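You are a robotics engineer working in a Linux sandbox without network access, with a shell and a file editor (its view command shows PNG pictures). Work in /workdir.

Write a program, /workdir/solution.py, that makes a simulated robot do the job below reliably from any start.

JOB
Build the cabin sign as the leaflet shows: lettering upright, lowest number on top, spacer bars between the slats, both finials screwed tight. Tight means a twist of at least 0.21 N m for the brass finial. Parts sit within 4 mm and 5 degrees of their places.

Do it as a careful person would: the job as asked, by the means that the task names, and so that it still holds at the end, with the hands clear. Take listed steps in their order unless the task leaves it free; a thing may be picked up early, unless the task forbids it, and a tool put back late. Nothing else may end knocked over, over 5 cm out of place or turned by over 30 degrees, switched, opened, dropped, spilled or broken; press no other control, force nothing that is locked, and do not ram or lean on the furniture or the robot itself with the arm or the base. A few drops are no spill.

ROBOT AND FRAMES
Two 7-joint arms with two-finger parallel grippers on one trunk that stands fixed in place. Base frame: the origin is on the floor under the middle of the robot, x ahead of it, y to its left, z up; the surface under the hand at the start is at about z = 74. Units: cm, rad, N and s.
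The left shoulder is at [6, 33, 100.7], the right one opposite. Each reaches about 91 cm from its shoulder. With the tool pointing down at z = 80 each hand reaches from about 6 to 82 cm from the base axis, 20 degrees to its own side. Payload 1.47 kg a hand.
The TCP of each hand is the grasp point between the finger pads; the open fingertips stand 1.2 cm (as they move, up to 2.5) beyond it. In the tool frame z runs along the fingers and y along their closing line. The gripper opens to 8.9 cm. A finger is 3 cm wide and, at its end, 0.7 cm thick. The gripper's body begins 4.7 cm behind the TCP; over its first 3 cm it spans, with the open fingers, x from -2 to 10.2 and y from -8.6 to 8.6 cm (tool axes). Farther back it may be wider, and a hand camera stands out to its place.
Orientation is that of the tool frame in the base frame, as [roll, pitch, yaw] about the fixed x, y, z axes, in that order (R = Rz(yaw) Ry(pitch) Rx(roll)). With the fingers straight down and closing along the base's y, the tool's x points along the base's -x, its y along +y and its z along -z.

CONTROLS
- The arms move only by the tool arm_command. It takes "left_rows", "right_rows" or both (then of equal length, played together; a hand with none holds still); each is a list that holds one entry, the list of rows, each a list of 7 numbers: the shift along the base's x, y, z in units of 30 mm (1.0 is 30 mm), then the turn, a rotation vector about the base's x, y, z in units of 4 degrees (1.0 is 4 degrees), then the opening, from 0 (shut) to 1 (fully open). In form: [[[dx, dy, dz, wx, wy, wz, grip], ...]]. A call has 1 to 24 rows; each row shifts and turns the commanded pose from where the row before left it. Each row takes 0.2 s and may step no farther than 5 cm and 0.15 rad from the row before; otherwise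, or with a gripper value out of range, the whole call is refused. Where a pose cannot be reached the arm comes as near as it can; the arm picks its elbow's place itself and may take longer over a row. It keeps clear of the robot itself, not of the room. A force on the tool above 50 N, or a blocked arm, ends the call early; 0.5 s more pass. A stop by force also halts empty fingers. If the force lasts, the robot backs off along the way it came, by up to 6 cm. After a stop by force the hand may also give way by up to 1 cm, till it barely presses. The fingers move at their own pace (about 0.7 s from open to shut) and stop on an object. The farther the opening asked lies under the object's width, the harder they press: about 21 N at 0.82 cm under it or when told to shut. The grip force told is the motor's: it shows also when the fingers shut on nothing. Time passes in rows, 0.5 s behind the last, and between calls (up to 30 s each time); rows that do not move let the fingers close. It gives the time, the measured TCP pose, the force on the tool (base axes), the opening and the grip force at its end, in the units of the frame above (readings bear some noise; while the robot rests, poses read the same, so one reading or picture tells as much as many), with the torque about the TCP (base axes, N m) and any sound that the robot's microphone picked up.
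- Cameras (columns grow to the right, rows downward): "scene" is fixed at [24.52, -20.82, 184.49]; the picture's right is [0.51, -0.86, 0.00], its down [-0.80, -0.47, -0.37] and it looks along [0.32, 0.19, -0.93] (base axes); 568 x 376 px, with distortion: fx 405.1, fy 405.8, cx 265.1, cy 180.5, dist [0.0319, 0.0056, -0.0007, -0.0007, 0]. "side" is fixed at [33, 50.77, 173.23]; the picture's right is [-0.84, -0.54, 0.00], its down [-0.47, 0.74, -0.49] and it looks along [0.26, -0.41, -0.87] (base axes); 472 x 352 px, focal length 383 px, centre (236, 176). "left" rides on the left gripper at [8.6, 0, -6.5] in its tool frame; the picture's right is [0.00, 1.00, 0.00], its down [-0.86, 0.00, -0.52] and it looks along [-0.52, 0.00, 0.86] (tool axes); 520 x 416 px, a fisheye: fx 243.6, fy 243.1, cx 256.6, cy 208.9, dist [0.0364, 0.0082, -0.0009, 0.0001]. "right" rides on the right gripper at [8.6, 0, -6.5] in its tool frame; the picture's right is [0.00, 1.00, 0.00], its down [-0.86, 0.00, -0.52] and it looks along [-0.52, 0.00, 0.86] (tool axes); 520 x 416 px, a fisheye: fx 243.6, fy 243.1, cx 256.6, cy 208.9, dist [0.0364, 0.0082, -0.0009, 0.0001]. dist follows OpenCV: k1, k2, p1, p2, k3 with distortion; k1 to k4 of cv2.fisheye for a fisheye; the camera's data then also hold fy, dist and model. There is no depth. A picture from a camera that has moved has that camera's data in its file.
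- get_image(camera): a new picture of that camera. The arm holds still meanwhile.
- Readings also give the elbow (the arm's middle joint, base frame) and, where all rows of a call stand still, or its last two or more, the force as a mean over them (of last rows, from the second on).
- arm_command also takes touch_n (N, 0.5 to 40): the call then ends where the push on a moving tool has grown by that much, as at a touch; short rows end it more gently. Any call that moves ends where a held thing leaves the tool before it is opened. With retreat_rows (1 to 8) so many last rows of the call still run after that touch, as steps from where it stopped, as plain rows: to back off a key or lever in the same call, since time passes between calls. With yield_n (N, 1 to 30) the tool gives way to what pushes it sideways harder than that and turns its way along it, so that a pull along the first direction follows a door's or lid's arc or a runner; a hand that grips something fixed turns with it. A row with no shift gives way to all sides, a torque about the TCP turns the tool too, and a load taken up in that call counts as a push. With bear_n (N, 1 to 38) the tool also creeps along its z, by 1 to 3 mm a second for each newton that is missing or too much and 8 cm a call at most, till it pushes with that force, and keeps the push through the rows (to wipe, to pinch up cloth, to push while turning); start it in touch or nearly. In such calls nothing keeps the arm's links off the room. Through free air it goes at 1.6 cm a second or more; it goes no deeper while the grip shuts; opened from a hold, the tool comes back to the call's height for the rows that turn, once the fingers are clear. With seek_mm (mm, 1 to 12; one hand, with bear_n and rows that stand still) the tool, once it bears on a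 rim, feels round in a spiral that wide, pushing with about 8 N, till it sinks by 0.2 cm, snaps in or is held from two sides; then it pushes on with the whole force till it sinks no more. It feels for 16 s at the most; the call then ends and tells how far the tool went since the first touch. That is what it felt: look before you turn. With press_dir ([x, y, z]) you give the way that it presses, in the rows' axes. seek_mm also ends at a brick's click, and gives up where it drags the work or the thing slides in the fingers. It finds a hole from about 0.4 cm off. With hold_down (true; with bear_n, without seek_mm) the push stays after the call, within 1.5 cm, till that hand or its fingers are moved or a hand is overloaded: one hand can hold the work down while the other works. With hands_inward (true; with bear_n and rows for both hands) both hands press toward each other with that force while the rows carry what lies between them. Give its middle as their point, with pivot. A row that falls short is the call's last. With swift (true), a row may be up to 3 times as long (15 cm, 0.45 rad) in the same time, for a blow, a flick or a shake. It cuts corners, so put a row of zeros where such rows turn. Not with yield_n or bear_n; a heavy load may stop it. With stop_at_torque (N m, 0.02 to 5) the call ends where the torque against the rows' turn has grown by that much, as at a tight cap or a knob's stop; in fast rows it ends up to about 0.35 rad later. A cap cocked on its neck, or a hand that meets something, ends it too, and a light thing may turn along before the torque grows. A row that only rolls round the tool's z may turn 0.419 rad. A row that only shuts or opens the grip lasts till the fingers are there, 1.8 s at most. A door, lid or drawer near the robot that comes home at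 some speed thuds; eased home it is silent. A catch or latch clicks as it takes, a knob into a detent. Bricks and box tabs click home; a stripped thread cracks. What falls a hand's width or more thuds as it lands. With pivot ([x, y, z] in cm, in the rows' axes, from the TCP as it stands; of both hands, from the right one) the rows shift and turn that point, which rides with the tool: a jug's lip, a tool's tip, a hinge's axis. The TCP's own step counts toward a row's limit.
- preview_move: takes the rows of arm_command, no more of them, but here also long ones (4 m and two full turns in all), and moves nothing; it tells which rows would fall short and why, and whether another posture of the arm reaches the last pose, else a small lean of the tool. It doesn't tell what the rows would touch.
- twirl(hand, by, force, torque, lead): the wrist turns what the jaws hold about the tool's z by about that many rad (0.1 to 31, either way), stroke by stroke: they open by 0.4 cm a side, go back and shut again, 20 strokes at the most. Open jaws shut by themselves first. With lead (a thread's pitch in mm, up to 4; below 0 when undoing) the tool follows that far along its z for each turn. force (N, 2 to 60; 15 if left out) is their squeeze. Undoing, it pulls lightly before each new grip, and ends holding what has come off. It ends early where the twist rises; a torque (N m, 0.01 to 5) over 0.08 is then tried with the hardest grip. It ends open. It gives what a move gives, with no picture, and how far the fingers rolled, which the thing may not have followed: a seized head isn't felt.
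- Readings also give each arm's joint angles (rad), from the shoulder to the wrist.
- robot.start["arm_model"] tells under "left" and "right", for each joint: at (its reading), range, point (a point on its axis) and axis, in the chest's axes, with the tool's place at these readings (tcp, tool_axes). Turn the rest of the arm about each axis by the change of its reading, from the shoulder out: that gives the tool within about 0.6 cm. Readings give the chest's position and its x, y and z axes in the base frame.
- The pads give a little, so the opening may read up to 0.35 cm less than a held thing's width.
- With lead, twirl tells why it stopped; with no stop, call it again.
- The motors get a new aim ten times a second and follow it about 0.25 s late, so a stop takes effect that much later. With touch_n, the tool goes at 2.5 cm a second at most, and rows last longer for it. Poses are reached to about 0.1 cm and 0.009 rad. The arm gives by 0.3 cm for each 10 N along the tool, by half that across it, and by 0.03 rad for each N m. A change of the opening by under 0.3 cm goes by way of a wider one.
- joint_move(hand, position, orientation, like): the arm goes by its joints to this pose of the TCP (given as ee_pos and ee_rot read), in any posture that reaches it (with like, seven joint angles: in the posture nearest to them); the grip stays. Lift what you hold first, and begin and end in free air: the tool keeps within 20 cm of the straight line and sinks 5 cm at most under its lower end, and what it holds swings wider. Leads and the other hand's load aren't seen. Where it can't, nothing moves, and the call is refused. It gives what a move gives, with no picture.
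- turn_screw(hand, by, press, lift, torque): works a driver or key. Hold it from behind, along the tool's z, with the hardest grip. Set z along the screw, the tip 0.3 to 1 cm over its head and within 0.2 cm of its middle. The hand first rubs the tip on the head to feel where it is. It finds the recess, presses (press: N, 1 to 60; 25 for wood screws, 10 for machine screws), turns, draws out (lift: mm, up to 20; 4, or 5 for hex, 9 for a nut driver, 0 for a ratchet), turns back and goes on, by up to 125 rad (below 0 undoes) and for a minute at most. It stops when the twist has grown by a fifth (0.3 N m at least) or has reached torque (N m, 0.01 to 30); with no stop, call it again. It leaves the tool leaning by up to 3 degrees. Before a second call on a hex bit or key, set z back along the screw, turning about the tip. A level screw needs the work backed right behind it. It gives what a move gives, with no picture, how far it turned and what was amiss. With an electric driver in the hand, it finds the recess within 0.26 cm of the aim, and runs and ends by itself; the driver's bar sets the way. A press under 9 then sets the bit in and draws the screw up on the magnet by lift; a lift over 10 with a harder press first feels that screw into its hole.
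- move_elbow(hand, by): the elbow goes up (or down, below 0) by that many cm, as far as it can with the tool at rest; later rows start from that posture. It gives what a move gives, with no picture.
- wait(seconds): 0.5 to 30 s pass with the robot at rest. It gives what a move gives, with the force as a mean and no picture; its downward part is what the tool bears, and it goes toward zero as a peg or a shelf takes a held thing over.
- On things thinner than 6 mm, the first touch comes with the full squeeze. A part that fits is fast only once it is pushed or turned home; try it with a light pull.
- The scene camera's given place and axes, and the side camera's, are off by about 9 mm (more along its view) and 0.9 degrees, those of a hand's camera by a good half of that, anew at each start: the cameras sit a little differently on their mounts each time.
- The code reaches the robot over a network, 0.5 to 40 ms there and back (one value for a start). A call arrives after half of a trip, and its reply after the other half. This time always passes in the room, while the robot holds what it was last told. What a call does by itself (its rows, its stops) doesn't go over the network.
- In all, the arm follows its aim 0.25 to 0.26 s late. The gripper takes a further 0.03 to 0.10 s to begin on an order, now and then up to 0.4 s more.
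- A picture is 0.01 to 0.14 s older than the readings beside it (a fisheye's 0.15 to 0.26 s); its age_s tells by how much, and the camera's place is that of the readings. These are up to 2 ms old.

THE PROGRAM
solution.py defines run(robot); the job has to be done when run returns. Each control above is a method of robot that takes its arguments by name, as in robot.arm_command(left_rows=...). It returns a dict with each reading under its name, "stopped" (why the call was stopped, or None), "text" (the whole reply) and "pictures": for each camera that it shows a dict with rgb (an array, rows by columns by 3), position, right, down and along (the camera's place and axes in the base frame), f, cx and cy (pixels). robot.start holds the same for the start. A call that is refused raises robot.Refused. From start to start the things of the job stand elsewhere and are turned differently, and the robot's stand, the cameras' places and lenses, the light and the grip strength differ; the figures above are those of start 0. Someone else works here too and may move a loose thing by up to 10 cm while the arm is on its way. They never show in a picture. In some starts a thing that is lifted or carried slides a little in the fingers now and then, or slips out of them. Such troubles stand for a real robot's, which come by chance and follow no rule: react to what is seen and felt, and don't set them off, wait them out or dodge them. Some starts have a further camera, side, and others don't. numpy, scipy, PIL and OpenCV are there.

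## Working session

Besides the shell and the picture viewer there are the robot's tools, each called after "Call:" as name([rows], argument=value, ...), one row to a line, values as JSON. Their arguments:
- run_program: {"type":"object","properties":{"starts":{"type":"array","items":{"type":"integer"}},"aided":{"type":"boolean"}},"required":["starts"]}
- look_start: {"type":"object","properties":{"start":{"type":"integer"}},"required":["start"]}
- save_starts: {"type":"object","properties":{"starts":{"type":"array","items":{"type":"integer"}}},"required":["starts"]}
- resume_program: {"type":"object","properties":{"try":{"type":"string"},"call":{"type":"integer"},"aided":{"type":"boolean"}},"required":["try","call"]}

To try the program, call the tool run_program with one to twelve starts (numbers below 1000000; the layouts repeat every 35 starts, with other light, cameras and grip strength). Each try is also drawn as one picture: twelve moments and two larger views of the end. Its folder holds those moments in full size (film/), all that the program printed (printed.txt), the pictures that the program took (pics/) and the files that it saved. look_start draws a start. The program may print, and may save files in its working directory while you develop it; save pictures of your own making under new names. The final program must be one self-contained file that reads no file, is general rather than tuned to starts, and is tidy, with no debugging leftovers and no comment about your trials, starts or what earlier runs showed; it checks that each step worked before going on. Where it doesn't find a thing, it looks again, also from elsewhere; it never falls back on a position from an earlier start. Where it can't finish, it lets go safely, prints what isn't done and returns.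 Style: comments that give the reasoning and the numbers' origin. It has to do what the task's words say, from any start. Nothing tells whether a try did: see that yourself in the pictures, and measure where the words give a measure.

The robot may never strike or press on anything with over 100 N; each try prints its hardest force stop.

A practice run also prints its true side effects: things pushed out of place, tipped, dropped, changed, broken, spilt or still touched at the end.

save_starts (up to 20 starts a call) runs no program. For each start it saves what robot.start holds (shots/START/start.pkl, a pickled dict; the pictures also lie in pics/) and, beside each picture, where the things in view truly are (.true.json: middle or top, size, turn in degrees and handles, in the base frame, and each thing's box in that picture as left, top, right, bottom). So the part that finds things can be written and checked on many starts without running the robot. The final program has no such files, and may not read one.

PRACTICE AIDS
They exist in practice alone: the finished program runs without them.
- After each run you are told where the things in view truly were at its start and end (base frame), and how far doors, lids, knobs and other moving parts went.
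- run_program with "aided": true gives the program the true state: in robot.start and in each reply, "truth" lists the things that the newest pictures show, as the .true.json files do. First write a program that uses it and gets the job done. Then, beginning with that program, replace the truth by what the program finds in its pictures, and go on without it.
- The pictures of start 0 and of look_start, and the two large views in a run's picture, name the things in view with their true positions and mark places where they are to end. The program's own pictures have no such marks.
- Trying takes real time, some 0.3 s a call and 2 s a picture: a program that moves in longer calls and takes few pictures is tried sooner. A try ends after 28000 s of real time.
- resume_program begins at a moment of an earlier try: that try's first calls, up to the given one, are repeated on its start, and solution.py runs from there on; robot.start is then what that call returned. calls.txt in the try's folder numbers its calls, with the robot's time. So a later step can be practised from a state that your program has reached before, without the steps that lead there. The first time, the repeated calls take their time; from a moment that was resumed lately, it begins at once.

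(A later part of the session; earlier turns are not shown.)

```bash
cd /workdir && cat src/i_look.py src/j_grasp.py
```

```text
# --------------------------------------------------------------------------------------
# Taking the cameras to where they can see.
# --------------------------------------------------------------------------------------
KIT = ["slat board", "spacer board", "plinth", "red", "green", "blue", "finial", "finial",
       "spacer", "spacer", "spacer", "rail", "post", "post", "black"]  # the easiest to tell first
# Views of the bench from 40 cm above it: the camera's x and y, its lean, and the picture's up.
# A camera sees 46 cm ahead and 60 cm to either side from there; three headings for each camera
# tell its mount's error from the things' places. The first views are placed from the robot's
# base, the others from the point between the boards.
FIRST_VIEWS = {"left": [((52, 22), (0, 0), 0), ((44, 30), (0, 0), -25)],
               "right": [((52, -23), (0, 0), 0), ((44, -30), (0, 0), 25)]}
BENCH_VIEWS = {"left": [((4, 2), (0.1, 0), -15), ((-4, 12), (0, 0.15), -75),
                        ((-2, 22), (0, 0), 80), ((-4, 42), (0, -0.1), -10)],
               "right": [((10, -16), (0.1, 0.1), 15), ((-4, -28), (0, 0), -80),
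                         ((-4, -48), (0, 0.1), 80), ((-2, -50), (0.1, 0), 0)]}
CLOSE = 27.0  # the least distance from which the longest part fits well into a picture


class Lookout(Cell):
    def look(self, arm):
        arm.settle()
        return View(arm, self.robot.get_image(camera=arm.side)["pictures"][arm.side])

    def tour(self, stations, origin):
        """Pictures from those of the stations that a free hand can get to."""
        views = []
        for arm in self.arms:
            for place, lean, up in stations[arm.side] * (not arm.held):
                along = np.r_[lean, -1]
                turn = axes(along, np.cross(along, heading(up * DEG)))
                goal = pose(origin + (*place, TABLE_Z + 40), turn) @ inv(MOUNT)
                q, good = arm.chain.solve(goal)
                if (good[0] and arm.chain.room(q)[0] > 0.05
                        and arm.clearance(q, self.obstacles(), FULL_GAP)[0] > 1):
                    with contextlib.suppress(NoWay):
                        self.travel(arm, goal, q[0])
                        arm.fingers(FULL_GAP)
                        views.append(self.look(arm))
        return views

    def aim_camera(self, arm, spots, distance, wish, keep_off=()):
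        """Takes a camera to where it sees the spots from about this distance. wish gives the
        cost of each direction from the spots to the camera."""
        middle = np.mean(spots, 0)
        bearing, rise, far, roll = np.reshape(np.meshgrid(
            np.arange(0, 360, 20) * DEG, np.array([25, 40, 55, 72]) * DEG, [1, 1.25, 1.6],
            np.arange(0, 360, 45) * DEG), (4, -1))
        out = np.c_[np.cos(bearing) * np.cos(rise), np.sin(bearing) * np.cos(rise), np.sin(rise)]
        cameras = np.tile(np.eye(4), (len(out), 1, 1))
        cameras[:, :3, 3] = middle + distance * far[:, None] * out
        # Tipped by 15 degrees, so that the spots show above the camera's own fingers.
        cameras[:, :3, :3] = Rotation.from_euler("ZYZ", np.c_[bearing, -np.pi / 2 - rise, roll]
                                                 ).as_matrix() @ rot(-15 * DEG * X)
        rays = unit((spots - cameras[:, None, :3, 3]) @ cameras[:, :3, :3])
        framed = (rays[..., 2] > 0.6) & (rays[..., 1] > -0.68) & (rays[..., 1] < 0.16)
        goals = cameras @ inv(MOUNT)
        q, good = arm.chain.solve(goals)
        cost = (wish(out) + 1.5 * far - 6 * framed.mean(1) + 0.12 * norm(q - arm.q)
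                + 5 * arm.chain.cramped(q))
        # Round behind its shoulder, a hand is hemmed in by the robot's own stand.
        good &= (arm.chain.room(q) > 0.1) & (np.abs(q[:, 0]) < 1.5) & (goals[:, 0, 3] > 20)
        obstacles = self.obstacles(extra=[*self.bulk(arm.other), *keep_off])
        robot, choices = Boxes(arm.other.boxes()), []
        for k in sorted(np.flatnonzero(good), key=cost.item):
            if len(choices) < 25 and arm.clearance(q[k], obstacles, FULL_GAP, arm.load())[0] > 2.2:
                eye = cameras[k, :3, 3]
                choices.append((cost[k] + 6 * np.mean(robot.meet(eye, spots - eye) < 1), k))
        for _, k in sorted(choices)[:6]:
            path = self.route(arm, q[k], self.obstacles(extra=self.bulk(arm.other)))
            if path:
                self.follow(arm, path, goals[k])
                return arm.fingers(FULL_GAP)
        raise NoWay(f"the {arm.side} camera cannot get a view")

    def circle(self, spots, distance, count, arms=(), rise=0.8, facing=(0, 0, 0)):
        """Pictures of some spots from different sides, by the free hands, the nearer first.
        rise is the sine of the wanted elevation, facing a side that is preferred."""
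        middle, views = np.mean(spots, 0), []

        def wish(out):
            alike = [out @ unit(view.eye - middle) for view in views]
            return (4 * np.max([np.zeros(len(out)), *alike], 0) + 3 * np.abs(out[:, 2] - rise)
                    - 8 * np.minimum(out @ facing, 0.6))

        free = [arm for arm in arms or self.arms if not arm.held]
        for arm in sorted(free, key=lambda arm: norm(arm.chain.shoulder - middle)):
            with contextlib.suppress(NoWay):
                crowded = not arm.other.held and norm(arm.other.tool[:3, 3] - middle) < 45
                if crowded and len(views) < count:
                    self.park(arm.other)
                while len(views) < count:
                    self.aim_camera(arm, spots, distance, wish)
                    views.append(self.look(arm))
        if not views:
            self.park_both()  # so that the next attempt sets out from elsewhere
            raise Trouble("no camera can get a view")
        return views

    def bench(self, kind):
        """Where a part may lie. The leaflet has pictures of all of them, and the robot's stand,
        which shows beyond the table's front, looks black or blue."""
        T, half = self.room[-1]
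        decoys = [(T @ pose((3.5, 0, 9)), half)]  # far enough up and back to spare what lies there
        if kind in ("black", "blue"):
            decoys.append(box_between((-60, -90, 0), (self.front + 2, 90, TABLE_Z + 0.1)))
        return Region(self.middle[:2] + (TABLE_FRONT - 4, -TABLE_HALF_WIDTH - 5),
                      self.middle[:2] + (TABLE_BACK - 8, TABLE_HALF_WIDTH + 5), self.room, decoys)

    def survey(self):
        """Finds the whole kit, and with it how the cameras sit on their mounts."""
        def heavy_things(views):
            # Until the cameras are known, edges are some pixels off, so any merit will do.
            found = []
            for kind in KIT[:3]:
                found.append(find(kind, views, found, Region((18, -65), (86, 65)), least=-1))
                if not found[-1]:
                    raise Lost(f"the {kind} is nowhere to be seen")
            return found

        # A hand may start under a shelf of the rack, so it comes inward before it rises.
        for arm in self.arms:
            _, y, z = arm.tool[:3, 3]
            for way in ((np.clip(y, -35, 35) - y) * Y, max(TABLE_Z + 33 - z, 0) * Z):
                if norm(way) > 1:
                    arm.line(shifted(arm.tool, way), pace=0.5, touch_n=SNAG)
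        views = self.tour(FIRST_VIEWS, RANDOM.normal(0, 1, 3))
        self.furnish(*(board.T for board in heavy_things(views)[:2]))
        views += self.tour(BENCH_VIEWS, self.middle)
        heavy = heavy_things(views)
        fit(heavy, views, heavy, (12, 9, 6, 4, 3, 2), calibrate=True)
        self.furnish(*(board.T for board in heavy[:2]))
        self.things, missing = [], []
        for kind in KIT:
            thing = find(kind, views, self.things, self.bench(kind))
            self.things += [thing] * bool(thing)
            missing += [Thing(kind, pose(self.middle))] * (not thing)
        fit(self.things, views, self.things, (3, 2), calibrate=True)
        for thing in self.things:  # what was found early may have been misled by things found since
            self.question(thing, views)
        self.things += missing
        for thing in missing:
            self.seek(thing)
        self.furnish(self.named("slat board")[0].T, self.named("spacer board")[0].T)
        self.unseen = []
        # Slanting views tell a camera's error along its axis from its arm's error in height.
        for arm in self.arms[::-1]:
            with contextlib.suppress(Trouble):
                views += self.circle(self.plinth.corners, CLOSE, 2, [arm], rise=0.6)
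        for thing in self.things:
            thing.sure = orient(thing, views, self.things) and thing.level
        fit(self.things, views, self.things, (4, 3, 2, 1.5), calibrate=True)

    def refind(self, thing, views, least=0.35):
        found = find(thing.kind, views, self.besides(thing), self.bench(thing.kind), least)
        if found:
            thing.local, thing.level = found.T, found.level
            thing.sure = orient(thing, views, self.things)
        return bool(found)

    def question(self, thing, views):
        """Replaces a find that the pictures support poorly by a better one, if there is one."""
        near = best_views(thing.T, views)
        if support(thing, near, self.things) < 0.6:
            merit, _ = assess(thing.kind, thing.T, near, self.besides(thing))
            self.refind(thing, views, max(merit, 0.3))

    def review(self, views, wanted):
        """Brings all that the pictures show up to date. Returns whether the one wanted was seen."""
        def in_view(thing):
            return sum(view.sees(thing.skin())[1].mean() > 0.85
                       and norm(view.eye - thing.T[:3, 3]) < 55 for view in views) > 1

        before = {thing: thing.T for thing in self.things}
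        shown = [thing for thing in self.things
                 if not thing.holder and not thing.built and (thing is wanted or in_view(thing))]
        lost = [thing for thing in shown
                if not track(thing, best_views(thing.T, views), self.things)]
        lost = [thing for thing in lost if not self.refind(thing, views)]
        for part in self.things:
            if part.built:  # it goes where the plinth goes
                part.local = self.plinth.T @ inv(before[self.plinth]) @ part.T
            elif apart(before[part], part.T)[0] > 0.5:
                part.sure = False
        for post in self.named("post", built=True):
            if in_view(post) and not track(post, views, self.things):
                found = find("post", views, self.besides(post), self.bench("post"), 0.45)
                if found and norm(found.T[:3, 3] - post.T[:3, 3]) > 2:
                    post.local = found.T  # it has been knocked out, and nothing holds the bars
                    for part in self.things:
                        if part.built and (part is post or part.kind != "post"):
                            part.built = part.level = part.sure = False
        print("   review", wanted, wanted.T[:3, 3], wanted.level, "lost", *lost)
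        return wanted not in lost

    def seek(self, thing):
        """Looks for a thing around where it was last. If it is not there, or is missed so often
        that it may be a phantom, the whole bench is searched. Returns the pictures."""
        ring = np.array([15 * heading(k * np.pi / 3) for k in range(6)])
        views = self.circle(ring + (*thing.T[:2, 3], TABLE_Z), 40, 3)
        if not self.review(views, thing) or thing.missed % 3 == 2:
            views += self.tour(FIRST_VIEWS, np.zeros(3)) + self.tour(BENCH_VIEWS, self.middle)
            self.question(thing, views)
            if not self.review(views, thing):
                raise Lost(f"the {thing} is nowhere to be seen")
        return views

    def study(self, thing):
        """A closer look at a thing that leans, has moved, or has not shown its groove or text."""
        views = self.circle(thing.corners, CLOSE, 3)
        merit, fitted = assess(thing.kind, thing.T, views, self.besides(thing))
        if merit > 0.35:
            thing.local, thing.level = fitted.T, fitted.level
        if self.refind(thing, views, max(merit + 0.03, 0.35)) or track(thing, views, self.things):
            orient(thing, views, self.things)
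            thing.sure = True
        else:
            self.seek(thing)


# --------------------------------------------------------------------------------------
# Ways to hold each part.
# --------------------------------------------------------------------------------------
TIP_ROOM = 0.25  # the fingertips stop this short of what a part lies on
# The hand as balls (middle, radius), to tell quickly which two holds go together.
HAND_BALLS = np.array([(0, 0, 0.8, 2.1), (0, 0, -2, 2.5), (0, 3, -6.5, 3.3), (0, -3, -6.5, 3.3),
                       (0, 2, -11, 4.6), (0, -2, -11, 4.6), (0, 0, -17, 7), (0, 0, -25, 12),
                       (9.4, 0, -7.9, 3.0), (-4.5, 0, -10, 2.6)])


def bar_holds(kind):
    """Holds across a bar, leaning along it: TCP, approach, closing line, width, how far the
    fingers reach past the bar's near face (the bite), and cost."""
    shape = SHAPES[kind]
    long, post = shape.long_axis, kind == "post"
    stations = (-4, -1, 2, 5) if post else (-10.7, -8, -3, 0, 3, 8, 10.7)
    for face in (side * axis for axis in (X, Y, Z) if axis @ long == 0 for side in (1, -1)):
        closing = np.cross(face, long)
        width, height = 2 * shape.half @ np.abs(closing), shape.half @ np.abs(face)
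        for lean, along in itertools.product(np.arange(-60, 61, 15) * DEG, stations):
            approach = -np.cos(lean) * face - np.sin(lean) * long
            # The fingers' lowest corner covers both sides of a post's groove, and stays
            # above the clips that the slats stand in.
            corner = max(TIP_ROOM - height, height - (3.0 if post else 2.1))
            back = (corner + TIP * np.cos(lean) + FINGER_HALF_WIDTH * abs(np.sin(lean)))
            middle = (corner + height) / 2
            point = along * long + middle * face - approach * (back - middle) / np.cos(lean)
            if post or abs(lean) < 0.8:
                cost = lean ** 2 * (0.7 if post else 3) + (along / 8) ** 2
                yield point, approach, closing, width, height - corner, cost
        if post:  # it can also be taken end on, over its stud
            for lean in np.arange(-30, 31, 15) * DEG:
                approach = -np.cos(lean) * long - np.sin(lean) * face
                point = (POST_HEIGHT / 2 - 0.5) * long - 0.5 * approach
                yield point, approach, closing, width, 2, 2 * lean ** 2


def finial_holds():
    """By the ball: along the axis, as the thread needs it, or aslant, to fetch it from far
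    out or to stand it up. Aslant, the ball is near the fingers' corner, which spares the table.
    One that has rolled against something may only be taken by its two ends, or by the very
    fingertips. Where the ball is in the tool frame is given as (z, x, cost)."""
    corners = [(1.5, 0.6, 0), (1.5, -0.6, 0), (1.9, 0, 3), (1.9, 0.7, 4), (1.9, -0.7, 4)]
    for bearing in np.arange(0, 360, 15) * DEG:
        out, closing = heading(bearing), heading(bearing + np.pi / 2)
        for lean in np.arange(0, 121, 15) * DEG:
            approach = -np.cos(lean) * Z - np.sin(lean) * out
            for deep, aside, cost in corners if lean > 0.6 else [(1.1, 0, 0)]:
                point = aside * np.cross(closing, approach) - deep * approach
                yield point, approach, closing, 2 * BALL_RADIUS, 1, cost + lean ** 2
        for deep, aside, cost in corners:
            point = FINIAL_MIDDLE + aside * closing + deep * out
            yield point, -out, Z, BALL_HEIGHT + BALL_RADIUS, 1, cost + 4


class Holds:
    """All holds of a kind of part, as tool poses in the part's frame."""

    def __init__(self, kind):
        holds, points = [], skin_of(kind, 1.3)
        offers = finial_holds() if kind == "finial" else bar_holds(kind)
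        for point, approach, closing, width, *rest in offers:
            for side in (1, -1):
                T = pose(point, axes(approach, side * np.cross(closing, approach)))
                if Boxes(hand_boxes(tenth(width))[8:]).distance(carry(inv(T), points)).min() > 0.6:
                    holds.append((T, width, *rest))
        self.T, self.width, self.bite, self.cost = map(np.array, zip(*holds))

    def beside(self, tool):
        """Which holds leave room for another hand with this pose in the part's frame."""
        middles, radii = HAND_BALLS[:, :3], HAND_BALLS[:, 3]
        own = middles @ self.T[:, :3, :3].transpose(0, 2, 1) + self.T[:, None, :3, 3]
        gaps = norm(own[:, :, None] - carry(tool, middles)) - radii[:, None] - radii
        return gaps.min((1, 2)) > 0.3


holds_of = functools.lru_cache(None)(Holds)


def square_up(thing):
    """Closing pads centre a part and turn two of its faces flat against them."""
    T, middle = thing.local, np.zeros(3)
    if thing.kind != "finial" or abs(T[1, 2]) > 0.7:
        pinched = max((side * axis for axis in T[:3, :3].T for side in (1, -1)), key=Y.dot)
        turn = np.cross(pinched, Y)
        T = pose(1.2 * Z, rot(unit(turn) * np.arcsin(norm(turn)))) @ pose(-1.2 * Z) @ T
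        middle = FINIAL_MIDDLE * (thing.kind == "finial")
    thing.local = shifted(T, -carry(T, middle)[1] * Y)


def straighten(finial, depth):
    """The camera beside the fingers sees well in which direction a finial's foot is, but its
    distance only to 0.4 cm and its lean to 3 degrees. Unless the pictures plainly say otherwise,
    the finial is taken to be straight, with its foot at this depth along the tool's z."""
    T, eye = finial.local, MOUNT[:3, 3]
    foot = carry(T, -BALL_HEIGHT * Z)
    if T[2, 2] < -np.cos(6 * DEG):
        if abs(foot[2] - depth) < 0.35:
            foot = eye + (foot - eye) * (depth - eye[2]) / (foot[2] - eye[2])
        finial.local = pose(foot - BALL_HEIGHT * Z, axes(-Z, T[:3, 0]))


def foot_depth(finial):
    return carry(finial.local, -BALL_HEIGHT * Z)[2]


class Place:
    """Where a part is to go: its pose, and from how high it comes straight down."""
    hover, screwed = 6.0, False

    def __init__(self, local, cost=0.0):
        self.local, self.cost = local, cost

    @property
    def T(self):
        return self.local

    def tool(self, part, height):
        """The tool's pose that puts the part in its fingers so high above the place."""
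        return shifted(self.T @ inv(part.local), height * Z)


class Joint(Place):
    """A place in the sign. It goes with the parts that are there already (mates): each offers
    a mortise, groove or stud at the point mouth of its own frame. The seat's pose is local,
    counted from midway between the mouths, and the part enters them from entry cm above it."""

    def __init__(self, mates, mouth, local, entry, screwed=False):
        super().__init__(local)
        self.mates, self.mouth, self.entry, self.screwed = mates, mouth, entry, screwed
        # What goes into the grooves has to pass the studs beside them first.
        self.hover = entry + (STUD_LENGTH if entry > STUD_LENGTH else 0) + 2.2

    @property
    def mouths(self):
        return np.array([carry(mate.T, self.mouth) for mate in self.mates])

    @property
    def T(self):
        mouths = self.mouths
        along = mouths[1] - mouths[0] if len(mouths) > 1 else self.mates[0].T[:3, 0]
        return pose(mouths.mean(0), axes(Z, along)) @ self.local

    def misses(self, part):
        """How far from each mouth the spot of a part is that has to enter it."""
        return carry(part.T @ inv(shifted(self.T, self.entry * Z)), self.mouths) - self.mouths

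    def seats(self, part):
        """Whether a part sits here within the job's 4 mm and 5 degrees."""
        shift, turn = apart(part.T, self.T)
        return shift < 0.4 and (turn < 5 * DEG or self.screwed)
```

```bash
cd /workdir && cat src/k_hands.py
```

```text
# --------------------------------------------------------------------------------------
# Picking up, handing over and setting down.
# --------------------------------------------------------------------------------------
STAND_OFF = 7.0  # a hand comes straight in from this far, and has its last look from there
HANDOVER_COST = 2.5  # as against the costs of holds, which stay under 2 while they are sound
# How a part may have slid or swung between the pads, in steps that a fit can bridge.
SLIDES = [pose(1.3 * way) for way in (Z, X, -X)] + [
    pose(1.2 * Z, rot(side * angle * DEG * Y)) @ pose(-1.2 * Z)
    for angle in (12, 25, 40, 55, 70) for side in (1, -1)]


def strayed(planned, wanted):
    """Whether a pose is too far from the one that was checked for room to go there unchecked."""
    shift, turn = apart(planned, wanted)
    return shift > 1.5 or turn > 0.1


def on_table(thing, T):
    """The pose T, lowered until the thing rests on the table."""
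    return shifted(T, (TABLE_Z - thing.skin(T)[:, 2].min()) * Z)


class Hands(Lookout):
    handled = None  # the thing that was last reached for

    @staticmethod
    def strokes(arm, near, far):
        """Postures at both ends of straight moves, and which moves the arm can make at ease."""
        good = near[:, 2, 2] < 0.5
        q = np.zeros((2, len(near), 7))
        if good.any():
            q[0, good], first = arm.chain.solve(near[good])
            q[1, good], second = arm.chain.solve(far[good], q[0, good])
            good[good] = first & second
        # A large change in a joint means that the stroke passes close by a singular posture.
        good &= (arm.chain.room(q).min(0) > 0.1) & (np.abs(q[0] - q[1]).max(1) < 1.1)
        return q.transpose(1, 0, 2), good & ~arm.chain.stretched(q).any(0)

    def endings(self, arm, thing, tools, widths, places):
        """The ways to set a thing down with these holds: (cost, hold's index, place, postures)."""
        obstacles, found = self.obstacles([thing]), {}
        for place in places:
            near = place.T @ tools
            keep = np.flatnonzero(near[:, 2, 2] < (-0.999 if place.screwed else -0.3))
            postures, good = self.strokes(arm, near[keep], pose(place.hover * Z) @ near[keep])
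            if place.screwed:  # upright, and with nearly a whole turn of the wrist ahead
                good &= arm.chain.turn_ahead(postures[:, 0]) > 5.35
            for k, q in zip(keep[good], postures[good]):
                cost = place.cost + 0.15 / arm.chain.room(q).min() + 0.5 * (1 + near[k, 2, 2])
                if cost < found.get(k, [np.inf])[0] - 0.02:
                    if arm.clearance(np.linspace(*q, 4), obstacles, widths[k] + 1.2).min() > 0.1:
                        found[k] = cost, k, place, q
        return list(found.values())

    def ending(self, thing, places):
        """How the hand that holds a thing can set it down as it is: (place, postures), or None."""
        ways = self.endings(thing.holder, thing, inv(thing.local)[None], [thing.holder.gap], places)
        return ways[0][2:] if ways else None

    def prospects(self, thing, places):
        """For each arm and hold, the cost of getting the thing to one of the places from there,
        with up to two handovers."""
        holds = holds_of(thing.kind)
        costs = {arm: np.full(len(holds.T), np.inf) for arm in self.arms}
        for arm in self.arms:
            for cost, k, _, _ in self.endings(arm, thing, holds.T, holds.width, places):
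                costs[arm][k] = cost + holds.cost[k]
        if thing.kind != "finial":
            together = np.array([holds.beside(T) for T in holds.T])
            for arm in self.arms * 2:
                onward = np.where(together, costs[arm.other], np.inf).min(1)
                costs[arm] = np.minimum(costs[arm], onward + holds.cost + HANDOVER_COST)
        return costs

    def reaches(self, thing, costs):
        """The holds of a thing that the arms reach, the cheapest first: (cost, arm, hold's index,
        tool pose, slant, postures). What lies too far out or too close to something to be gripped
        squarely is gripped at a slant, askew or tipped about its length; the closing fingers
        turn it to them."""
        holds, found, slants = holds_of(thing.kind), [], [0 * Z]
        along = thing.T[:3, :3] @ thing.shape.long_axis
        if abs(along[2]) < 0.3:
            slants += [side * DEG * slant for side in (1, -1)
                       for slant in (12 * Z, 25 * Z, 38 * Z, 7 * along, 13 * along, 19 * along)]
        for arm, slant in itertools.product(self.arms, slants):
            near = thing.T @ holds.T
            pads = near[:, :3, 3] + 1.2 * near[:, :3, 2]
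            near[:, :3, :3] = rot(slant) @ near[:, :3, :3]
            near[:, :3, 3] = pads - 1.2 * near[:, :3, 2]
            # A tipped hand stays higher for its lower finger, at the cost of the other's bite.
            higher = (holds.width / 2 + 1.5) * abs(slant @ along)
            near[:, 2, 3] += higher
            keep = np.flatnonzero(np.isfinite(costs[arm]) & (near[:, 2, 2] < -0.4)
                                  & (higher < 0.4 * holds.bite))
            postures, good = self.strokes(arm, near[keep], pose(STAND_OFF * Z) @ near[keep])
            for k, q in zip(keep[good], postures[good]):
                cost = costs[arm][k] + 14 * norm(slant) + higher[k] + 0.15 / arm.chain.room(q).min()
                cost += 2 * thing.missed * RANDOM.random()  # or a bad hold is tried for ever
                found.append((cost + 0.5 * near[k, 2, 2], arm, k, near[k], norm(slant), q))
        return sorted(found, key=operator.itemgetter(0))

    def beginning(self, thing, costs):
        """The cheapest way to take hold of a thing: arm, tool pose in the thing's frame, width,
        opening and postures. Where room is short, the fingers open less or stay higher."""
        holds, obstacles, best = holds_of(thing.kind), self.obstacles([thing]), (np.inf,)
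        for cost, arm, k, tool, slant, (low, high) in self.reaches(thing, costs):
            turned = thing.skin(tool @ inv(holds.T[k])) + 0.5 * Z
            if cost > best[0] or (slant and obstacles.distance(turned).min() < 0):
                continue
            across = (holds.width[k] + 2 * FINGER_HALF_WIDTH * np.sin(slant)) / np.cos(slant)
            rises = np.r_[holds.bite[k] * np.array([0, 0.18, 0.36]), STAND_OFF / 2, STAND_OFF]
            postures = low + rises[:, None] / STAND_OFF * (high - low)
            for play, narrow in ((1.8, 0), (1.2, 0.4), (0.7, 1.5)):
                gap = min(across + play, FULL_GAP)
                room = arm.clearance(postures, obstacles, gap)
                for n, shallow in enumerate((0, 0.8, 2.5 + 20 * slant)):
                    total = cost + narrow + shallow
                    if total < best[0] and room[n:].min() > 0.12:
                        hold = inv(thing.T) @ shifted(tool, rises[n] * Z)
                        best = total, arm, hold, holds.width[k], gap, postures[[n, -1]]
        return best[1:]

    @staticmethod
    def grip(arm, thing, hold, width):
        """Feels its way onto a thing, shuts the fingers and checks what is between them."""
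        goal, start = thing.T @ hold, arm.aim
        arm.line(goal, pace=0.5, touch_n=TOUCH)
        if apart(arm.tool, goal)[0] < 0.4:
            gap = arm.gap
            arm.fingers(0)
            # The pads give by up to 0.35 cm. A lying finial may be caught by its diagonal.
            if -0.5 < arm.gap - width < (0.25 if thing.level or thing.kind != "finial" else 1.6):
                return
            arm.fingers(gap)
        arm.line(start)
        thing.missed += 1
        raise Trouble(f"the {arm.side} hand did not get hold of the {thing}")

    def pick(self, thing, arm, hold, width, gap, postures):
        before = thing.T
        self.travel(arm, shifted(before @ hold, STAND_OFF * Z), postures[1], postures)
        if arm.clearance(arm.q, self.obstacles(), FULL_GAP)[0] > 0.5:
            arm.fingers(FULL_GAP)
        # Someone may have moved it while the arm was on its way.
        there = track(thing, [self.look(arm)], self.things)
        shift, turn = apart(thing.T, before)
        if not there or shift > 1 or (turn > 0.15 and thing.kind != "finial"):
            raise Trouble(f"the {thing} is not where it was")
        arm.fingers(gap)
        arm.correct(shifted(thing.T @ hold, STAND_OFF * Z))
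        self.grip(arm, thing, hold, width)
        thing.pass_to(arm)
        square_up(thing)
        self.lift(arm, STAND_OFF)

    def lift(self, arm, rise):
        """Takes a load straight up, and all the way out if it is within the sign."""
        points, (T, half) = arm.held.skin(), self.sign_box(POST_WIDTH / 2)
        if Boxes([(T, half)]).distance(points).min() < 0:
            top = T[2, 3] + (-1 if arm.held.kind == "post" else 1) * half[2]
            rise = max(rise, top + 2 - points[:, 2].min())
        if arm.line(shifted(arm.aim, rise * Z), pace=0.8, touch_n=SNAG):
            raise Trouble(f"the {arm.held} is caught on something")
        arm.feel_hold()

    def meeting(self, thing, costs):
        """Where two hands can both hold a thing: the taker's hold, the thing's pose, and the
        postures of giver and taker."""
        giver, holds = thing.holder, holds_of(thing.kind)
        taker, given, obstacles = giver.other, inv(thing.local), self.obstacles()
        poses = np.tile(np.eye(4), (1500, 1, 1))
        poses[:, :3, :3] = Rotation.random(len(poses), random_state=0).as_matrix()
        # Well over the table, low, and away from the sign, in case the thing slips.
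        poses[:, :3, 3] = RANDOM.uniform((self.front + 12, -18, TABLE_Z + 14),
                                         (68, 18, TABLE_Z + 38), (len(poses), 3))
        sign = Boxes([self.sign_box(POST_WIDTH / 2)])
        crowding = np.maximum(18 - sign.distance(poses[:, :3, 3]), 0)
        fitting = np.flatnonzero(holds.beside(given) & np.isfinite(costs[taker]))
        for k in sorted(fitting, key=costs[taker].item)[:12]:
            (giving, one), (taking, other) = (
                self.strokes(arm, poses @ T, poses @ T @ pose(-STAND_OFF * Z))
                for arm, T in ((giver, given), (taker, holds.T[k])))
            ease = np.minimum(giver.chain.room(giving), taker.chain.room(taking)).min(1)
            # Arms whose wrists have changed sides can hardly get past each other afterwards.
            spread = poses[:, 1, :3] @ (carry(given, -25 * Z) - carry(holds.T[k], -25 * Z))
            crossing = np.maximum(22 - spread * np.sign(giver.chain.shoulder[1]), 0)
            cost = (0.5 / np.maximum(ease, 0.01) + 0.1 * (poses[:, 2, 3] + crowding + crossing)
                    + 0.2 * norm(giving[:, 0] - giver.q)
                    + 2 * (Chain.cramped(giving) | Chain.cramped(taking)).any(1))
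            for n in sorted(np.flatnonzero(one & other), key=cost.item)[:80]:
                if (giver.clearance(giving[n, 0], obstacles, FULL_GAP, giver.load())[0] > 2.5
                        and giver.clearance(giving[n, 1], obstacles, FULL_GAP)[0] > 2
                        and taker.clearance(taking[n], obstacles, FULL_GAP).min() > 2):
                    partner = Boxes(giver.boxes(giving[n, 0], giver.gap + 1.8))
                    if taker.clearance(taking[n], partner, holds.width[k] + 1.8).min() > 0.5:
                        return k, poses[n], giving[n], taking[n]
        raise NoWay(f"the hands cannot pass the {thing} to each other")

    def hand_over(self, thing, costs):
        giver, holds = thing.holder, holds_of(thing.kind)
        taker = giver.other
        k, T, giving, taking = self.meeting(thing, costs)
        self.travel(giver, T @ inv(thing.local), giving[0], giving)
        self.travel(taker, T @ holds.T[k] @ pose(-STAND_OFF * Z), taking[1])
        taker.fingers(FULL_GAP)
        before = thing.local
        self.check_hold(thing, [self.look(giver), self.look(taker)])
        shift, turn = apart(before, thing.local)
        if shift > 1 or turn > 0.15:
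            return  # it is held differently than was thought, so another meeting is needed
        taker.fingers(holds.width[k] + 1.8)
        taker.correct(thing.T @ holds.T[k] @ pose(-STAND_OFF * Z))
        self.grip(taker, thing, holds.T[k], holds.width[k])
        thing.pass_to(taker)
        square_up(thing)
        giver.fingers(giver.gap + 1.8)
        giver.glide(giver.aim @ pose(-STAND_OFF * Z), pace=1.5)

    def check_hold(self, thing, views):
        """Measures how a thing sits in the fingers."""
        thing.holder.feel_hold()
        square_up(thing)
        before, found = thing.local, []
        if not track(thing, views, self.things):
            for slide in SLIDES:
                thing.local = slide @ before
                if track(thing, views, self.things):
                    found.append((support(thing, views, self.things), thing.local))
            _, thing.local = max(found, key=operator.itemgetter(0), default=(0, before))
            if not found:
                raise Trouble(f"the {thing} is not in the hand as it was")
        orient(thing, views, self.things)

    def let_go(self, thing, rise):
        arm = thing.holder
        thing.pass_to(None)
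        arm.fingers(arm.gap + 1.2)
        self.draw_off(arm, rise)

    def draw_off(self, arm, rise):
        """Takes an empty hand upward, backward, or as much of both as leaves the most room."""
        back = -STAND_OFF * arm.aim[:3, 2]
        ways = rise * Z, back, back + 3 * Z, back / 2 + rise * Z
        goals = [shifted(arm.aim, way) for way in ways]
        postures, good = arm.chain.solve(goals, arm.q)
        room = np.array([arm.clearance(np.linspace(arm.q, q, 7)[1:], self.obstacles(), arm.gap)
                         for q in postures])
        merit = np.minimum(room[:, -1], 2) + 10 * np.minimum(room, 0.2).sum(1) + 100 * good
        arm.glide(goals[merit.argmax()], pace=1.5)

    def set_down(self, thing, place, postures):
        """Lowers a thing until the table bears it."""
        arm = thing.holder
        self.travel(arm, place.tool(thing, place.hover), postures[1], postures)
        with contextlib.suppress(Trouble):  # what cannot be seen is set down by feel alone
            self.check_hold(thing, [self.look(arm)])
        if strayed(arm.tool, place.tool(thing, place.hover)):
            return
        arm.correct(place.tool(thing, place.hover))
        if not arm.line(place.tool(thing, 0.5), pace=0.5, touch_n=TOUCH):
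            arm.line(place.tool(thing, -0.4), pace=0.1, touch_n=TOUCH)
        arm.feel_hold()
        self.let_go(thing, place.hover)
        thing.local, thing.level = place.T, True
        thing.laid_at.append(place.T[:3, 3])
        if not track(thing, [self.look(arm)], self.things):
            self.seek(thing)

    def free_spots(self, thing, keep_off=()):
        """Spots on the bare table with room for a thing and the fingers, those near the thing
        and the robot first: their cost, and a pose with x along the room."""
        width, length = np.sort(thing.shape.half)[1:]
        # The table's front left corner is rounded off, and the rack stands to its right.
        low, high = self.middle + (TABLE_FRONT + 4, -54, 0), self.middle + (TABLE_BACK, 42, 0)
        spots = RANDOM.uniform(low, high, (8000, 3)) + (TABLE_Z + 0.4) * Z
        ways = unit(RANDOM.normal(size=spots.shape) * [1, 1, 0])
        lines = spots[:, None] + np.linspace(-length, length, 9)[:, None] * ways[:, None]
        boxes = [box for other in self.besides(thing) for box in other.boxes()]
        room = Boxes([*boxes, self.room[-1], *keep_off]).distance(lines.reshape(-1, 3))
        room = room.reshape(-1, 9).min(1) - width
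        reach = np.array([norm((spots - arm.chain.shoulder)[:, :2]) for arm in self.arms])
        inside = ((lines > low) & (lines < high))[..., :2].all((1, 2))
        good = inside & (room > 2) & (reach.min(0) < 76)
        cost = (norm(spots - thing.T[:3, 3]) / 40 + np.maximum(reach - 60, 0).sum(0) / 8
                + 6 / np.clip(room, 1, 12) + np.maximum(self.front + 12 - spots[:, 0], 0) / 8)
        for earlier in thing.laid_at:  # if it has to be moved again, that spot was no good
            cost += 2 * (norm(spots - earlier) < 6)
        while good.any():
            k = np.where(good, cost, np.inf).argmin()
            good &= (norm(spots - spots[k]) > 5) | ((np.abs(ways @ ways[k]) < 0.85) & (length > 5))
            yield cost[k], pose(spots[k], axes(Z, ways[k]))

    def free_places(self, thing, keep_off=()):
        """All the ways in which a thing can rest on the eight best free spots."""
        rolls = [rot(k * 90 * DEG * X) for k in range(4)]
        stances = {"post": [roll @ rot(90 * DEG * Y) for roll in rolls], "rail": rolls[::2],
                   "finial": [np.eye(3), rot(-86 * DEG * Y)]}.get(thing.kind, rolls)
        places = []
        for cost, spot in itertools.islice(self.free_spots(thing, keep_off), 8):
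            for yaw, stance in itertools.product((0, np.pi), stances):
                T = on_table(thing, spot @ pose(turn=rot(yaw * Z) @ stance))
                # A finial that cannot be stood up at once is laid with its ball towards the robot.
                lying = (thing.kind == "finial") * (5 * (1 - T[2, 2]) + T[0, 2])
                places.append(Place(T, cost + lying))
        return places

    def relay_places(self, finial, joints):
        """A finial is too small to go from hand to hand, so it is stood where the hand that
        reaches its stud can take it."""
        costs, places = self.prospects(finial, joints), []
        for cost, spot in self.free_spots(finial):
            if len(places) < 12 and self.beginning(Thing("finial", on_table(finial, spot)), costs):
                places.append(Place(on_table(finial, spot), cost - 5))
        return places

    def put_aside(self, thing, keep_off=(), bound_for=()):
        relays = self.relay_places(thing, bound_for) if bound_for and thing.kind == "finial" else []
        self.bring(thing, relays + self.free_places(thing, keep_off), self.set_down)
        print(f"the {thing} has been moved to a free spot")

    def drag(self, thing):
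        """Draws a level bar away from what it lies against, with the shut fingertips on its top."""
        points, obstacles = thing.skin(), self.obstacles([thing])
        walls = Boxes([(T, half) for other in self.besides(thing) for T, half in other.boxes()
                       if T[2, 3] + np.abs(T[2, :3]) @ half > points[:, 2].min() + 0.3]
                      + self.room[-1:])
        across = unit(np.cross(Z, thing.T[:3, :3] @ thing.shape.long_axis))
        pull = max((length * across for length in (1, -1, 1.7, -1.7, 2.5, -2.5)),
                   key=lambda pull: walls.distance(points + pull).min())
        if (not thing.level or thing.T[0, 3] + pull[0] < self.front + 3
                or walls.distance(points + pull).min() < walls.distance(points).min() + 0.3):
            raise NoWay(f"there is no room to draw the {thing} out")
        # The fingers' edge stays 0.4 cm inside the bar's.
        way, width = unit(pull), np.ptp(points @ across)
        spot = np.r_[thing.T[:2, 3], points[:, 2].max() + TIP]
        spot += max(FINGER_HALF_WIDTH + 0.4 - width / 2, 0) * way
        for arm, side in itertools.product(self.arms, (1, -1)):
            near = np.array([pose(spot + move, axes(-Z, side * way)) for move in (0, pull)])
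            postures, good = self.strokes(arm, near, pose(STAND_OFF * Z) @ near)
            if good.all() and arm.clearance(postures.reshape(-1, 7), obstacles, 0).min() > 0.1:
                self.handled = thing
                arm.fingers(0)
                self.travel(arm, shifted(near[0], STAND_OFF * Z), postures[0, 1], postures[:, 0])
                arm.line(shifted(near[0], -0.3 * Z), pace=0.3, touch_n=TOUCH)
                if apart(arm.tool, near[0])[0] < 0.4:
                    arm.line(arm.aim, rest=3, bear_n=5)
                    arm.line(shifted(arm.aim, pull), pace=0.25, bear_n=5)
                print("   dragged", arm.tool[:3, 3] - near[1, :3, 3], arm.force)
                arm.correct(shifted(arm.tool, STAND_OFF * Z))
                thing.local, thing.sure = shifted(thing.T, pull), False
                return print(f"the {thing} has been drawn out")
        raise NoWay(f"no hand can draw the {thing} out")

    def bring(self, thing, places, finish):
        """Gets a thing into a hand that can take it to one of the places, and calls finish."""
        self.handled, blocked = thing, collections.Counter()
        for _ in range(8):
            way = thing.holder and self.ending(thing, places)
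            if way:
                finish(thing, *way)
                if not thing.holder:
                    return
                continue
            if not thing.holder and not thing.sure:
                self.study(thing)
            costs = self.prospects(thing, places)
            if thing.holder:
                self.hand_over(thing, costs)
                continue
            self.trim_leaflet(thing)
            plan = self.beginning(thing, {arm: costs[arm] + 5 * blocked[arm] for arm in self.arms})
            if not plan or blocked[plan[0]] > 1:
                raise NoWay(f"no hand can take the {thing} to its place")
            try:
                self.pick(thing, *plan)
            except NoWay:  # the other hand, or another hold, may have a way there
                blocked[plan[0]] += 1
                thing.missed += 1
        raise NoWay(f"the {thing} does not come into a hand the right way")
```

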